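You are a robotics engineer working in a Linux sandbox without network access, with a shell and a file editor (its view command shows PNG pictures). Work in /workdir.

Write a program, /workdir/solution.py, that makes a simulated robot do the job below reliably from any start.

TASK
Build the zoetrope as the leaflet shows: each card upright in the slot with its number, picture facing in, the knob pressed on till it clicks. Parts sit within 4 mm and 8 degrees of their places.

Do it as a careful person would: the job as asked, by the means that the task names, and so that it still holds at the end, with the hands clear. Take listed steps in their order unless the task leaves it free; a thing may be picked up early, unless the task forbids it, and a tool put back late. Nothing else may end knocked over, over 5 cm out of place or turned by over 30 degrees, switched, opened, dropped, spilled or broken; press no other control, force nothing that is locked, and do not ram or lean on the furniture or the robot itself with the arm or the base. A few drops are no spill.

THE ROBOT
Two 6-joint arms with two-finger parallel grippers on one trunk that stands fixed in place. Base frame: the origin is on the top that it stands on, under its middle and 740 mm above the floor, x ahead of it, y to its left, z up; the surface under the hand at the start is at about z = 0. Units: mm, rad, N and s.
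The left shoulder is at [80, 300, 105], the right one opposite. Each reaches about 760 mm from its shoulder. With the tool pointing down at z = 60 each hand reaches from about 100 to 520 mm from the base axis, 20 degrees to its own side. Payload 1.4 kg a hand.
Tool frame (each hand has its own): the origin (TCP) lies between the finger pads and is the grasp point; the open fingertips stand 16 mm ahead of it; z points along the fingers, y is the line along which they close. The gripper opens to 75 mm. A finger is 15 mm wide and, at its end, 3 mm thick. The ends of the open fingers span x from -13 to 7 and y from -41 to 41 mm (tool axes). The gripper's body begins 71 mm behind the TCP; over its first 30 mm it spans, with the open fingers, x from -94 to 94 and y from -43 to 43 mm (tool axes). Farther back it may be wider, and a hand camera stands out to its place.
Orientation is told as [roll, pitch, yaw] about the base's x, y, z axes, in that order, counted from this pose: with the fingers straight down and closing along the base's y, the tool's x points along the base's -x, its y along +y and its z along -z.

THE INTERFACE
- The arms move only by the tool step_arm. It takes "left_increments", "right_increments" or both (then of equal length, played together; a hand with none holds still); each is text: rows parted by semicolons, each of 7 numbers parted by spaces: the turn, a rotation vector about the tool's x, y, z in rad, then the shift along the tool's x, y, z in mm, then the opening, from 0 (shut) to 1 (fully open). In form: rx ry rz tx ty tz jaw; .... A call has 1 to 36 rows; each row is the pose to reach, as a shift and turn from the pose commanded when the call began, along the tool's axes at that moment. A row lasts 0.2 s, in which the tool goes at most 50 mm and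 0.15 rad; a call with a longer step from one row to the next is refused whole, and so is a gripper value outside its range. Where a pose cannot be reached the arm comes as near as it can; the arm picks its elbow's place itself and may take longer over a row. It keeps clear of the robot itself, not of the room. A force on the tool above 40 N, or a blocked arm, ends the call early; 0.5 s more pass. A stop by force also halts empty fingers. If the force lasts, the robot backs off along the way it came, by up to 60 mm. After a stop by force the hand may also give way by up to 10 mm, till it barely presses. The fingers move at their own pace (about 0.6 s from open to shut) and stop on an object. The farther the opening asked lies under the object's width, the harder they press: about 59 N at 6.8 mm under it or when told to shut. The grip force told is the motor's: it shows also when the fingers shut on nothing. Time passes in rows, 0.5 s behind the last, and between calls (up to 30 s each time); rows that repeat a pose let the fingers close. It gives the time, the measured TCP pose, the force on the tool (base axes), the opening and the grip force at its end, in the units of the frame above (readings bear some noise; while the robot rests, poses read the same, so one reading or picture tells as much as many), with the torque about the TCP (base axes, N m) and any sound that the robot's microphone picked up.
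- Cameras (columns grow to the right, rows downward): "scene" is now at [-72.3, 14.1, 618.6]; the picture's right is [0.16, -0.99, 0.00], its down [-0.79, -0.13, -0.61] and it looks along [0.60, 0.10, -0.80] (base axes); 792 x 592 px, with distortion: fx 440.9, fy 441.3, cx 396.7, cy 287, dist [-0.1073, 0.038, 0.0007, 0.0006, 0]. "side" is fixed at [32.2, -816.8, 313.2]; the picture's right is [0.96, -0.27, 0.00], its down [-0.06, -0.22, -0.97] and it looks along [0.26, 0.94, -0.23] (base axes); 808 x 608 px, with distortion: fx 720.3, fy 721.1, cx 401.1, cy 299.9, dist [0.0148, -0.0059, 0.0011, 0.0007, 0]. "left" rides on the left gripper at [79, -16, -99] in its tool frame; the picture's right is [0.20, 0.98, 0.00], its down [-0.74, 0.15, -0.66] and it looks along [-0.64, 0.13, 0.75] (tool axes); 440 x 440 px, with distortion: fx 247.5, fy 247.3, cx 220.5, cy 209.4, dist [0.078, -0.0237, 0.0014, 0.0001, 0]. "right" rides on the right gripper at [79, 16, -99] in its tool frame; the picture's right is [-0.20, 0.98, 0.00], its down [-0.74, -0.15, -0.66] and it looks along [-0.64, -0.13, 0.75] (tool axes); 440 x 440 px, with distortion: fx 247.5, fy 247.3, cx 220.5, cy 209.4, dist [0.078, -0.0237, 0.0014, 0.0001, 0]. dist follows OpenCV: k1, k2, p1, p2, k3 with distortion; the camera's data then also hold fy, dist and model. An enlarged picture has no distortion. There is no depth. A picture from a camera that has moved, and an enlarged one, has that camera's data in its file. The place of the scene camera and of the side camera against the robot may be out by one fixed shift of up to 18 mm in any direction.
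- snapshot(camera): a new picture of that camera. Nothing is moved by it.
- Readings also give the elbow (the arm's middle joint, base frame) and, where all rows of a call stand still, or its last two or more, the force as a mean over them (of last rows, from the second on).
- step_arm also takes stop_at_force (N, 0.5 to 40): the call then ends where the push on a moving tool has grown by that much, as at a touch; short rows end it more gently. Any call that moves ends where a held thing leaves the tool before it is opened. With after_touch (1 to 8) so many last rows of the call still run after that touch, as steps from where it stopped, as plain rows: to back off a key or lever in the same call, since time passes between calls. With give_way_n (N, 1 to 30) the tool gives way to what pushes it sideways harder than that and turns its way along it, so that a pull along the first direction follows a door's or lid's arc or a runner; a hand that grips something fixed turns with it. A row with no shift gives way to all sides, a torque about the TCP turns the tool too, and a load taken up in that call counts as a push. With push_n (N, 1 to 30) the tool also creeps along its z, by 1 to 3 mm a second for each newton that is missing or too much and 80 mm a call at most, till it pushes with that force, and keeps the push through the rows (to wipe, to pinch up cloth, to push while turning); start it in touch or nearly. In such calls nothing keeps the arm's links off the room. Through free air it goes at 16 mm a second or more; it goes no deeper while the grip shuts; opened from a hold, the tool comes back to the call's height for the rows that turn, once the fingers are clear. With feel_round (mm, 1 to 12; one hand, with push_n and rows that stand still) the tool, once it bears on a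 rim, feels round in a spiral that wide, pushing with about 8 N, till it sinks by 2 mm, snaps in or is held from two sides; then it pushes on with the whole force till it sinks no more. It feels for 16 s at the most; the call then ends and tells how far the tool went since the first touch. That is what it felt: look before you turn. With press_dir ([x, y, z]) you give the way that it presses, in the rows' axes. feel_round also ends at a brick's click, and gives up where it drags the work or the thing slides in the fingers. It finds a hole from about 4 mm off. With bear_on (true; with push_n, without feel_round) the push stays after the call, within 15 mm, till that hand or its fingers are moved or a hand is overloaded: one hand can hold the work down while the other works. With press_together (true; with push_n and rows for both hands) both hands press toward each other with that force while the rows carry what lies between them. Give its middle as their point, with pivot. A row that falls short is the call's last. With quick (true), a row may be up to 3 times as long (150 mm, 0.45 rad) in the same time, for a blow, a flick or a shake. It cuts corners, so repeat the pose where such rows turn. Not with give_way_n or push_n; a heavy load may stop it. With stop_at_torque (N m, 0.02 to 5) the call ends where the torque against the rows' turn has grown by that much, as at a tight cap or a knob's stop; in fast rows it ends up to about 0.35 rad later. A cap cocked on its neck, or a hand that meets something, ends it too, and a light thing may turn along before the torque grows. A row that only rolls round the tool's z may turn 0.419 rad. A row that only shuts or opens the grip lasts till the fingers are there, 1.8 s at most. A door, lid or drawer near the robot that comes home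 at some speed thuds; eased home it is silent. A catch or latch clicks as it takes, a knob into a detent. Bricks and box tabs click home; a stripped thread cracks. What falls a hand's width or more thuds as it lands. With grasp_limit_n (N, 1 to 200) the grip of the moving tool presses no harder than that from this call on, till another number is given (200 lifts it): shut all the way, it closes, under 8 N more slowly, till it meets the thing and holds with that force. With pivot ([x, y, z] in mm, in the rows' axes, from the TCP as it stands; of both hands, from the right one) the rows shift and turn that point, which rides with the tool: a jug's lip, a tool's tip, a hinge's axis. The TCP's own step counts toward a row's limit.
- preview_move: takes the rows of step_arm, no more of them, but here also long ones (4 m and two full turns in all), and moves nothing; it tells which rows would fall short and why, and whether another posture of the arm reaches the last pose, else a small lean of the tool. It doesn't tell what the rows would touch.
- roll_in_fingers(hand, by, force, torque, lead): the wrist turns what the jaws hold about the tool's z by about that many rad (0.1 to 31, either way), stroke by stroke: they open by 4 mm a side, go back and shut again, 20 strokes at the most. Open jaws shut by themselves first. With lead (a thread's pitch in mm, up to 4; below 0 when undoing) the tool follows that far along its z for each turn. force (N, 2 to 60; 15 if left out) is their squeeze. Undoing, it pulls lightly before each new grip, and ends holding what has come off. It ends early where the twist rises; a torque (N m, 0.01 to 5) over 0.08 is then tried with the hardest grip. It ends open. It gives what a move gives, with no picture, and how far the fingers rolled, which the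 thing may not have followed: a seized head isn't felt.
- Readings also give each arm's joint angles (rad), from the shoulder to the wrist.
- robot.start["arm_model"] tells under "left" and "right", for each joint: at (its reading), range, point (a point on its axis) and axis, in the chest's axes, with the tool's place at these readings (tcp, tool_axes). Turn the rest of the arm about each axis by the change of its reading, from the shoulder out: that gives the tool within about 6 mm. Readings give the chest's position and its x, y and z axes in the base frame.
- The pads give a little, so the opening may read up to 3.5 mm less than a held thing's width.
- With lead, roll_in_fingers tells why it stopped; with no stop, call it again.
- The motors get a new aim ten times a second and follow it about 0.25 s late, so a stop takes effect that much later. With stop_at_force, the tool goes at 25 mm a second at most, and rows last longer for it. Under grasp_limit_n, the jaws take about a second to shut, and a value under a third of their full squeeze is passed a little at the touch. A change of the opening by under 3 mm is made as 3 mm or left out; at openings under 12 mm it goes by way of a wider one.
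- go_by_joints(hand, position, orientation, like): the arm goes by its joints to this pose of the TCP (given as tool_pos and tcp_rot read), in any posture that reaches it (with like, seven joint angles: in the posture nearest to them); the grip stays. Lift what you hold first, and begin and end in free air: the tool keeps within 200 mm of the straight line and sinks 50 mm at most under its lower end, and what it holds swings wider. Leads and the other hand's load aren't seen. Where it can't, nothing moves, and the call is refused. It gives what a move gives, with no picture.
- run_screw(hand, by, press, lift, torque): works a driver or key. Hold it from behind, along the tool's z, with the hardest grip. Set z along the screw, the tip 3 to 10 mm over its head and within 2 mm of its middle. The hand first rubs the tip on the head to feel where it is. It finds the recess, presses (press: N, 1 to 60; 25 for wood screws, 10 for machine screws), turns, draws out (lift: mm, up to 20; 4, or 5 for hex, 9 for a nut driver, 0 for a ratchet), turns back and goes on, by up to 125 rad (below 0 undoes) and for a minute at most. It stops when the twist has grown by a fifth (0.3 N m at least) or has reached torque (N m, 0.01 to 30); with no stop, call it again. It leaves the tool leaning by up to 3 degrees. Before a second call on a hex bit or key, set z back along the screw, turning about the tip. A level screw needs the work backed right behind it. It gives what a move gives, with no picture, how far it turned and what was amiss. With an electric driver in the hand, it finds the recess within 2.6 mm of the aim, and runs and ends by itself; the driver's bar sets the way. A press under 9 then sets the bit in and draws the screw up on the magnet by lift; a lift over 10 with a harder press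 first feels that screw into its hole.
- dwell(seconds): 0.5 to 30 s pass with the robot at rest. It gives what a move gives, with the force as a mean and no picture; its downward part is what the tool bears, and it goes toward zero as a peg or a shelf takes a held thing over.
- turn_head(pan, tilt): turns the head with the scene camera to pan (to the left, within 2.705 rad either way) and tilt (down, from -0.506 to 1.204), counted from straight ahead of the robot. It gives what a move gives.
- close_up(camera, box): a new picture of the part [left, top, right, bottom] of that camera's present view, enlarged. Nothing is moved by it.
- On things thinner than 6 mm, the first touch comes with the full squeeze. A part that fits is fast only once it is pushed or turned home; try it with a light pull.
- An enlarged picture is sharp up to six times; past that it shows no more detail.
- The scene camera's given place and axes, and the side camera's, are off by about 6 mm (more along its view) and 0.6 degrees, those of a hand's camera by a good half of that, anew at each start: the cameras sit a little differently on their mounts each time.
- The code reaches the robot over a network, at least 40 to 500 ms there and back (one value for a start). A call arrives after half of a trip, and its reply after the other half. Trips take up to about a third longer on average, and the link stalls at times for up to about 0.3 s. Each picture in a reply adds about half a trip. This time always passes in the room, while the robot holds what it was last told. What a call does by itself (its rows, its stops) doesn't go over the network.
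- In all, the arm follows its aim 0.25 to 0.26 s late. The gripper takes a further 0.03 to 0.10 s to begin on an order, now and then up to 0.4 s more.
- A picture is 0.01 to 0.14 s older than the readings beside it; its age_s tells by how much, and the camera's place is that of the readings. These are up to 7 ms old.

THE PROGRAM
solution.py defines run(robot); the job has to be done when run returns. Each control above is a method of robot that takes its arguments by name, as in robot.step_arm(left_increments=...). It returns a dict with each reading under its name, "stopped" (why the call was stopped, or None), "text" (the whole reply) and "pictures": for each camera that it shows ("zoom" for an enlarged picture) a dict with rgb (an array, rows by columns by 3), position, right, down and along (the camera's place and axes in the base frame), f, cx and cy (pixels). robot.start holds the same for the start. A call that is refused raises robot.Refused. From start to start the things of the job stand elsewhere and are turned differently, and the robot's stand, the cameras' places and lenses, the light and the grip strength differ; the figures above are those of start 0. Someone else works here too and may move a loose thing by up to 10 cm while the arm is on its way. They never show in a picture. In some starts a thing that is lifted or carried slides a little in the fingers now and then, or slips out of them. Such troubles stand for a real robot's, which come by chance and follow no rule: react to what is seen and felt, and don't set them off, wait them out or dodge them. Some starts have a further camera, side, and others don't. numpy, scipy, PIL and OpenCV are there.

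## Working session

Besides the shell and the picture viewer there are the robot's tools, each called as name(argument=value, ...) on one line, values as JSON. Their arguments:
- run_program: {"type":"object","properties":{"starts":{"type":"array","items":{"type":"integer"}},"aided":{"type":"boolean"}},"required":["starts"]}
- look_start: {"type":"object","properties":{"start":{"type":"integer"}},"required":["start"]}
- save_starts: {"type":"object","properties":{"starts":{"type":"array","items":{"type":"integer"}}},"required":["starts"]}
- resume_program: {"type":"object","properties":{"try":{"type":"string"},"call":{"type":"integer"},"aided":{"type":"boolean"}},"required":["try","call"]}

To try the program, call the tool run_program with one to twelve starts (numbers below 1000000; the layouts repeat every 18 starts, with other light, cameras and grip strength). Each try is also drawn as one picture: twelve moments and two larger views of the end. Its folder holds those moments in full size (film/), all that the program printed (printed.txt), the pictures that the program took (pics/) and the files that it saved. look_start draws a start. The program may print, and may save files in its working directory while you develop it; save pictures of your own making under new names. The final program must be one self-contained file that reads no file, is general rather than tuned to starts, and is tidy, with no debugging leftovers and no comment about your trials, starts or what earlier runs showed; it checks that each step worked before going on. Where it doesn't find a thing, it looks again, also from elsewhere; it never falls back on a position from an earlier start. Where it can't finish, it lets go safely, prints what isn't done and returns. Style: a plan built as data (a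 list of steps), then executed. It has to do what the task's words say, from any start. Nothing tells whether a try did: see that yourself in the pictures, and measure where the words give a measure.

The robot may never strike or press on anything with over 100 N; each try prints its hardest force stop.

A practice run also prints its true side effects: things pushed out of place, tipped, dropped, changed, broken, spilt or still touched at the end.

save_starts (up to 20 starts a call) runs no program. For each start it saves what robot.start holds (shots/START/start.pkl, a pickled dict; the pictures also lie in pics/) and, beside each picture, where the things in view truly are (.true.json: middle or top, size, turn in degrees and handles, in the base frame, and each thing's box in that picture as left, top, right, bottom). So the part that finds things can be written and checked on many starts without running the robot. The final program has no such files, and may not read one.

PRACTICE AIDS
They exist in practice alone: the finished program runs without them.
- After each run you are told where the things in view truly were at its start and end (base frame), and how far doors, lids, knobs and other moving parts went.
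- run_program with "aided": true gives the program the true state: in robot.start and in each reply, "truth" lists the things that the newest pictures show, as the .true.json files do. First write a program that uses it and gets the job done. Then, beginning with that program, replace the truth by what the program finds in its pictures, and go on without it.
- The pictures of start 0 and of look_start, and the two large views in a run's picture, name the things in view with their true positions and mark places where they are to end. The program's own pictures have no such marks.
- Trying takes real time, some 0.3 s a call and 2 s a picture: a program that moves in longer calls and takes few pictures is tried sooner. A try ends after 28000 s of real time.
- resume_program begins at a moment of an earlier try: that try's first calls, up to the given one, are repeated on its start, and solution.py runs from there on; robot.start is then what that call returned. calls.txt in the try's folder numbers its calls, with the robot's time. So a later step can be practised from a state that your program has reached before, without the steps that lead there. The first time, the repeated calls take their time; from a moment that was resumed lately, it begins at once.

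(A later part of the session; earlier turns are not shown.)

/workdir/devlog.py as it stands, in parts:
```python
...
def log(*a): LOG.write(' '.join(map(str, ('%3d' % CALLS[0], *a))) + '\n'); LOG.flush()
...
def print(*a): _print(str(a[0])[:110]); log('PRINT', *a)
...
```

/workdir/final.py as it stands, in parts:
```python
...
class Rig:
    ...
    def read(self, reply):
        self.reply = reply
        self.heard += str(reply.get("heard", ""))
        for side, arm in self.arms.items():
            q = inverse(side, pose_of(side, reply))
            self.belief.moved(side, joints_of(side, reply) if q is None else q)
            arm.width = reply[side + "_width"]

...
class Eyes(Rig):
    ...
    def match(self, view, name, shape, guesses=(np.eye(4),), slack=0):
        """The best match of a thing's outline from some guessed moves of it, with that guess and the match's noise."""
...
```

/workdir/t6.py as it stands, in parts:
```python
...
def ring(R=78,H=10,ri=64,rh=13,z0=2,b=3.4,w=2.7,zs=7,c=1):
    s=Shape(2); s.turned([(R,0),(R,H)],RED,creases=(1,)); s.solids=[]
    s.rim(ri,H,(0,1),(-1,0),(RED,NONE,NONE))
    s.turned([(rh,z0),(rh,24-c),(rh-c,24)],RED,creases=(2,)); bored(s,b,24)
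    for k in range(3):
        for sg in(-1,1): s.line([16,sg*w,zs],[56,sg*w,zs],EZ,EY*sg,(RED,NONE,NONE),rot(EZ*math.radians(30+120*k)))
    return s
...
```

View /workdir/v/a.png

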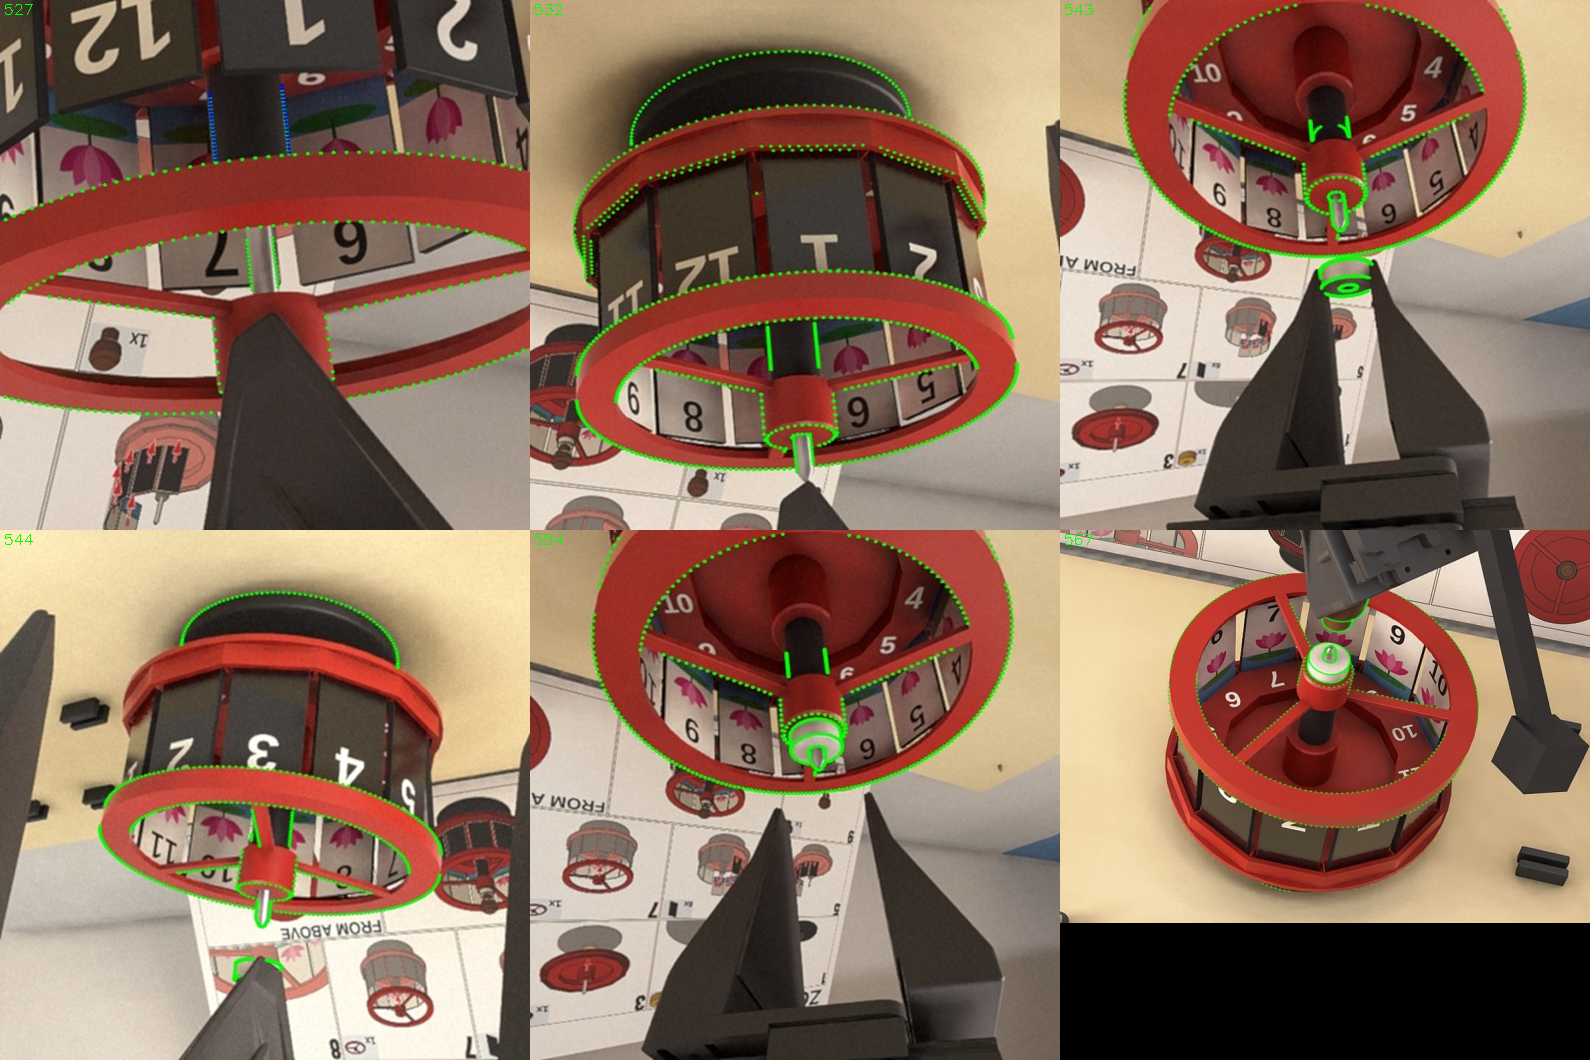

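```bash
cd /workdir && cat > t90.py <<'E'
import re,sys,glob,numpy as np
num=r'(-?\d+\.?\d*(?:e[-+]\d+)?)'
allv=[]
for d in sorted(sum((glob.glob('runs/%s_*'%a) for a in sys.argv[1:]),[])):
    try: L=open(d+'/log.txt').read().split('\n')
    except: continue
    step=-1; hist={}; ring=[]
    for l in L:
        m=re.match(r'\s*(\d+) SAVED (\d+)',l)
        if m:
            step=int(m[2])
            if step==21: ring.append(last)
        if 'ring is not down' in l: ring.append(last)
        if ' rel ring' in l: last=re.sub(r'\s+',' ',l.split('ring')[1])
        m=re.match(r'\s*(\d+)\s+(?:skew|SKEW) card (\d+) (.*)',l)
        if m:
            v=[float(x) for x in re.findall(num,m[3])]
            hist.setdefault(int(m[2]),[]).append((step+1,v[5]))
            if step+1<=20: allv.append(v[5])
    print(d[5:], 'ring', ring)
    for c,h in hist.items():
        if max(abs(x[1]) for x in h)>2.0: print('    card',c,' '.join('%d:%.1f'%x for x in h))
print(np.histogram(allv,np.arange(-6,6.5,0.5)))
E
python3 t90.py 020 026 028
```

```text
020_start41 ring [' [-0.1 -0. 98.8] r[ 0.1 -0.1 -0. ] 0.43']
    card 1 8:0.3 8:0.3 9:0.3 9:0.3 9:-4.3 9:-4.3 10:-4.3 10:-4.3 10:-4.2 10:-4.2 11:-4.2 11:-4.2 11:-4.2 11:-4.2 12:-4.2 12:-4.2 12:-4.2 12:-4.2 13:-4.2 13:-4.2 13:-4.2 13:-4.2 14:-4.2 14:-4.2 14:-4.2 14:-4.2 15:-4.2 15:-4.2 15:-4.2 15:-4.2 16:-4.2 16:-4.2 16:-4.2 16:-4.2 17:-4.2 17:-4.2 17:-4.2 17:-4.2 18:-4.2 18:-4.2 18:-0.3 18:-0.3 19:-0.3 19:-0.3 19:-3.0 19:-2.9 19:-2.9 19:-2.9 20:-2.9 20:-2.9 24:-0.3 24:-0.3
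    card 2 9:-0.1 9:-0.1 10:-0.1 10:-0.1 10:-0.2 10:-0.2 11:-0.2 11:-0.2 11:-0.8 11:-0.8 12:-0.8 12:-0.8 12:-0.8 12:-0.8 13:-0.8 13:-0.8 13:-0.8 13:-0.8 14:-0.8 14:-0.8 14:-0.8 14:-0.8 15:-0.8 15:-0.8 15:-0.8 15:-0.8 16:-0.8 16:-0.8 16:-0.8 16:-0.8 17:-0.8 17:-0.8 17:-0.8 17:-0.8 18:-0.8 18:-0.8 18:-0.8 18:-0.8 19:-0.8 19:-0.8 19:3.8 19:4.0 20:0.2 20:0.2 24:0.1 24:0.1
    card 4 11:0.4 11:0.4 12:0.4 12:0.4 12:3.5 12:3.5 13:3.5 13:3.5 13:0.0 13:0.0 14:0.0 14:0.0 14:0.1 14:0.1 15:0.1 15:0.1 15:0.1 15:0.1 16:0.1 16:0.1 16:0.1 16:0.1 17:0.1 17:0.1 17:0.1 17:0.1 18:0.1 18:0.1 18:0.1 18:0.1 19:0.1 19:0.1 19:0.1 19:0.1 19:0.3 19:0.3 20:0.2 20:0.2 24:-0.1 24:-0.1
    card 9 16:-2.6 16:-2.6 17:-2.6 17:-2.6 17:-0.2 17:-0.2 18:-0.2 18:-0.2 18:0.5 18:0.5 19:0.5 19:0.5 19:0.6 19:0.6 19:0.6 19:0.6 20:0.2 20:0.2 24:0.3 24:0.3
020_start43 ring [' [ -0.1 0.3 100.8] r[ 0.1 1.5 -0. ] 0.43']
    card 3 10:-0.0 10:-0.0 11:-0.0 11:-0.0 11:-0.7 11:-0.7 11:-0.1 11:-0.1 12:-0.1 12:-0.1 12:0.0 12:0.0 13:0.0 13:0.0 13:0.1 13:0.1 14:0.1 14:0.1 14:0.1 14:0.1 15:0.1 15:0.1 15:0.1 15:0.1 16:0.1 16:0.1 16:0.1 16:0.1 17:0.1 17:0.1 17:0.1 17:0.1 17:0.1 17:0.1 18:0.1 18:0.1 18:0.1 18:0.1 19:0.1 19:0.1 19:0.1 19:0.1 20:3.9 20:3.9 24:0.4 24:0.4
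    card 5 12:0.6 12:0.6 13:0.6 13:0.6 13:-0.3 13:-0.3 14:-0.3 14:-0.3 14:3.7 14:3.7 15:3.7 15:3.7 15:3.7 15:3.7 16:3.7 16:3.7 16:3.7 16:3.7 17:3.7 17:3.7 17:3.7 17:3.7 17:3.8 17:3.8 18:3.8 18:3.8 18:3.8 18:3.8 19:3.8 19:3.8 19:3.8 19:3.8 20:1.2 20:1.2 24:0.5 24:0.5
    card 6 13:0.2 13:0.2 14:0.2 14:0.2 14:3.1 14:3.1 15:3.1 15:3.1 15:4.2 15:4.2 16:4.2 16:4.2 16:4.2 16:4.2 17:4.2 17:4.2 17:4.2 17:4.2 17:4.2 17:4.2 18:4.2 18:4.2 18:4.2 18:4.2 19:4.2 19:4.2 19:4.2 19:4.2 20:0.5 20:0.5 24:1.4 24:1.4
020_start44 ring []
    card 2 9:0.0 9:0.0 10:0.0 10:0.0 10:0.3 10:0.3 11:0.3 11:0.3 11:0.1 11:0.1 12:0.1 12:0.1 12:0.1 12:0.1 13:0.1 13:0.1 13:0.1 13:0.1 14:0.1 14:0.1 14:0.1 14:0.1 15:0.1 15:0.1 15:0.1 15:0.1 16:0.1 16:0.1 16:0.1 16:0.1 17:0.1 17:0.1 17:0.1 17:0.1 18:0.1 18:0.1 18:0.1 18:0.1 18:0.1 18:0.1 18:-2.3 18:-0.0 18:-0.0 18:-0.0 19:-0.0 19:-0.0 19:-0.1 19:-0.1 20:0.2 20:0.2 20:0.2 20:0.2 20:0.1 20:0.1 20:0.2 20:0.2 20:0.2 20:0.2 20:0.2 20:0.2 20:0.1 20:0.1 20:0.1 20:0.1
    card 4 11:-0.4 11:-0.4 12:-0.4 12:-0.4 12:4.3 12:4.3 13:4.3 13:4.3 13:4.5 13:4.5 14:4.5 14:4.5 14:4.5 14:4.5 15:4.5 15:4.5 15:4.5 15:4.5 16:4.5 16:4.5 16:4.5 16:4.5 17:4.5 17:4.5 17:4.5 17:4.5 18:4.5 18:4.5 18:4.5 18:4.5 18:4.5 18:4.5 18:-3.2 18:-3.3 18:-3.4 18:-3.4 19:-3.4 19:-3.4 19:-3.4 19:-3.4 20:-4.0 20:-4.0 20:-4.0 20:-4.0 20:-4.0 20:-4.0 20:-4.0 20:-4.0 20:-4.1 20:-4.1 20:-4.1 20:-4.1 20:-4.1 20:-4.1 20:-4.1 20:-4.1
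020_start45 ring [' [ 2.3 0.8 99.6] r[-0.9 -0.1 0. ] 0.61']
    card 5 12:4.4 12:4.4 13:4.4 13:4.4 13:0.0 13:0.0 14:0.0 14:0.0 14:0.3 14:0.3 15:0.3 15:0.3 15:0.3 15:0.3 16:0.3 16:0.3 16:0.3 16:0.3 17:0.3 17:0.3 17:0.3 17:0.3 18:0.3 18:0.3 18:0.3 18:0.3 19:0.3 19:0.3 19:0.3 19:0.3 20:1.4 20:1.4 24:0.4 24:0.4
    card 7 14:-0.1 14:-0.1 15:-0.1 15:-0.1 15:-3.1 15:-3.1 16:-3.1 16:-3.1 16:-0.4 16:-0.4 17:-0.4 17:-0.4 17:-0.4 17:-0.4 18:-0.4 18:-0.4 18:-0.4 18:-0.4 19:-0.4 19:-0.4 19:-0.4 19:-0.4 20:0.2 20:0.2 24:0.5 24:0.5
026_start54 ring [' [ 0.3 0.1 98.8] r[ 0. 0.3 -0. ] 0.37']
    card 4 11:0.3 12:0.2 13:0.1 20:-3.9 24:0.6
    card 11 18:3.6 19:0.1 20:-0.0 24:0.3
    card 12 19:-2.1 20:-2.5 24:0.2
026_start55 ring [' [-0.5 -0.5 98.3] r[ 0.6 -0.3 0. ] 0.36']
    card 1 8:4.4 9:-0.2 10:0.2 18:-1.2 19:-0.5 20:-0.4 24:0.1
    card 2 9:0.5 10:-2.4 11:-0.2 11:-0.1 11:0.1 11:-0.1 11:-0.1 19:0.5 20:0.3 24:0.0
    card 3 10:-0.4 11:-0.5 11:-0.3 11:4.1 11:-4.2 11:-0.1 12:-0.2 20:0.0 24:0.2
    card 8 15:-3.0 16:-3.2 17:-3.4 20:0.0 24:0.3
026_start56 ring [' [-0.2 -0. 98.3] r[-0. 0.1 -0. ] 0.40']
    card 12 19:-2.4 20:-2.5 24:-2.4
026_start57 ring [' [ 0.5 1.1 98.6] r[-0.8 0.8 -0. ] 0.38']
    card 1 8:-4.1 9:-4.2 10:-0.9 18:-1.5 19:-0.1 20:-0.0 24:0.3
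    card 3 10:2.8 11:1.0 12:0.3 20:0.1 24:0.0
    card 9 16:-3.6 17:0.4 18:0.3 20:0.3 24:0.4
    card 11 18:2.9 19:-0.0 20:0.0 24:0.1
026_start58 ring [' [-0. 0.2 98.7] r[ 0.1 0.3 -0. ] 0.38']
    card 1 8:2.4 9:4.5 10:1.2 18:-0.1 19:0.2 20:0.0 24:0.7
    card 2 9:-0.1 10:4.2 11:0.0 19:-4.0 20:-4.0 24:0.3
    card 8 15:-0.1 16:0.1 17:-0.3 20:0.2 24:-3.8
    card 9 16:2.4 17:-4.6 18:0.4 20:0.2 24:1.3
    card 10 17:-0.5 18:0.1 19:0.2 20:0.3 24:-3.7
026_start60 ring [' [ 0.3 -0.5 100.1] r[-1.6 -1.2 -0. ] 0.38']
    card 4 11:0.0 12:0.0 13:-4.3 20:4.2 24:1.0
    card 5 12:2.1 13:-0.5 14:0.1 20:4.7 24:0.3
    card 7 14:-0.1 15:-4.0 16:-4.0 20:0.1 24:-0.3
    card 10 17:4.0 18:-4.1 19:-4.3 20:-4.2 24:-2.2
    card 12 19:-3.2 20:-3.1 24:1.6
026_start64 ring [' [ 0.1 0.3 95.7] r[-0.4 -0.5 -0. ] 0.40']
    card 6 13:-0.3 14:-2.2 15:-4.3 20:-3.9 24:0.0
    card 7 14:3.9 15:4.2 16:0.9 20:0.1 24:-1.9
026_start65 ring [' [ 0.2 0.5 98.8] r[-0. 0.3 -0. ] 0.38']
    card 3 10:1.0 11:0.2 12:0.4 20:-3.8 24:-3.9
    card 8 15:-0.8 16:-4.0 17:-3.8 20:4.1 24:0.8
    card 9 16:-0.2 17:-0.3 18:-0.1 20:0.4 24:2.3
    card 12 19:-3.8 20:-3.8 24:-3.8
028_start59 ring [' [ -0.1 -0.1 100.8] r[ 1.5 -0.9 0. ] 0.33']
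    card 1 8:0.5 9:0.1 10:0.1 18:-4.8 19:-4.7 20:-4.4
    card 2 9:0.3 10:0.0 11:0.2 19:-2.9 20:-2.7
    card 6 13:4.0 14:0.2 15:-0.0 20:4.5
    card 7 14:4.2 15:-4.3 16:-2.4 20:4.8
    card 11 18:-0.1 19:-3.9 20:-3.8
028_start62 ring [' [ -0. -0.1 100.6] r[ 1.6 -0.8 0. ] 0.33']
    card 1 8:-0.0 9:4.3 10:-0.4 18:0.0 19:-1.2 20:0.9
    card 6 13:0.1 14:-0.2 15:0.3 20:4.3
    card 11 18:2.8 19:-0.6 20:-0.1
028_start66 ring [' [ 0.2 -0.1 99.7] r[-0.3 -0.2 0. ] 0.33']
    card 2 9:-4.3 10:0.5 11:0.6 19:3.3 20:3.3 24:-0.3
    card 3 10:-3.7 11:0.3 12:0.6 20:-0.3 24:-0.5
    card 7 14:0.4 15:0.5 16:0.5 20:-3.8 24:0.9
    card 10 17:-4.0 18:-3.8 19:0.5 20:0.5 24:1.0
028_start67 ring [' [ 0.3 -0.3 100.3] r[-1.9 -0.4 -0. ] 0.32']
    card 1 8:3.1 9:3.1 9:3.4 9:3.4 9:3.4 10:3.2 10:0.7 18:0.0 19:-0.2 20:-0.1 20:-0.8
    card 3 10:4.2 11:-1.0 12:0.3 20:-0.2 20:-0.1
028_start68 ring [' [ -0.2 0.2 100.8] r[1.8 0.1 0. ] 0.33']
    card 1 8:-1.6 9:0.6 10:0.7 18:-3.9 19:-4.7 20:-4.2 20:-3.9 24:0.2
    card 4 11:0.0 12:0.3 13:0.2 20:0.3 24:-3.7
    card 5 12:0.6 13:0.0 14:0.4 20:2.9 24:0.3
    card 6 13:0.1 14:-0.1 15:0.3 20:-0.8 24:-3.8
028_start69 ring [' [ -0.9 -1.1 103.3] r[-0.1 -1.4 -0. ] 0.43', ' [ -0. 0.4 104. ] r[-0.7 -0.5 0. ] 0.40', ' [ 0. -0.2 100.4] r[-1.9 0.9 0. ] 0.32']
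    card 3 10:-3.0 11:-3.5 12:0.1 20:0.4 24:-0.1
    card 7 14:-0.4 15:3.6 16:-3.9 20:4.7 24:0.7
    card 8 15:3.2 16:0.3 17:0.3 20:1.0 24:0.6
    card 12 19:4.0 20:4.0 24:-0.1
028_start70 ring [' [ 0.1 -0.3 98.5] r[-0.1 0. 0. ] 0.33']
    card 1 8:0.5 9:-4.1 10:-4.1 18:-0.3 19:-0.1 20:-0.1 24:-0.7
    card 2 9:4.0 10:-2.9 11:-2.6 19:0.3 20:0.4 24:0.3
    card 4 11:-3.7 12:0.2 13:0.2 20:0.6 24:0.0
    card 5 12:4.4 13:-0.0 14:0.2 20:-0.7 24:1.3
    card 9 16:3.3 17:0.2 18:0.1 20:0.3 24:0.3
028_start71 ring [' [ 0.1 0.1 98.2] r[ 0.2 0.1 -0. ] 0.34']
    card 2 9:2.9 10:3.8 11:-0.8 19:0.0 20:0.0 24:-0.2
    card 4 11:0.2 12:0.1 13:0.2 20:-4.0 24:-3.3
    card 6 13:-0.0 14:-3.1 15:-0.2 20:0.1 24:0.5
    card 7 14:-0.2 15:-4.6 16:-4.3 20:0.4 24:1.0
    card 8 15:-1.0 16:3.1 17:-3.9 20:0.4 24:0.9
    card 9 16:-3.1 17:4.2 18:4.1 20:0.4 24:0.8
    card 10 17:4.1 18:0.4 19:0.5 20:0.5 24:0.3
(array([   0,    0,    5,   59,   32,   19,   16,    8,    4,   11,   63,
        379, 1226,  286,   28,   33,    3,    5,   15,   35,   48,   29,
          0,    0]), array([-6. , -5.5, -5. , -4.5, -4. , -3.5, -3. , -2.5, -2. , -1.5, -1. ,
       -0.5,  0. ,  0.5,  1. ,  1.5,  2. ,  2.5,  3. ,  3.5,  4. ,  4.5,
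        5. ,  5.5,  6. ]))
```

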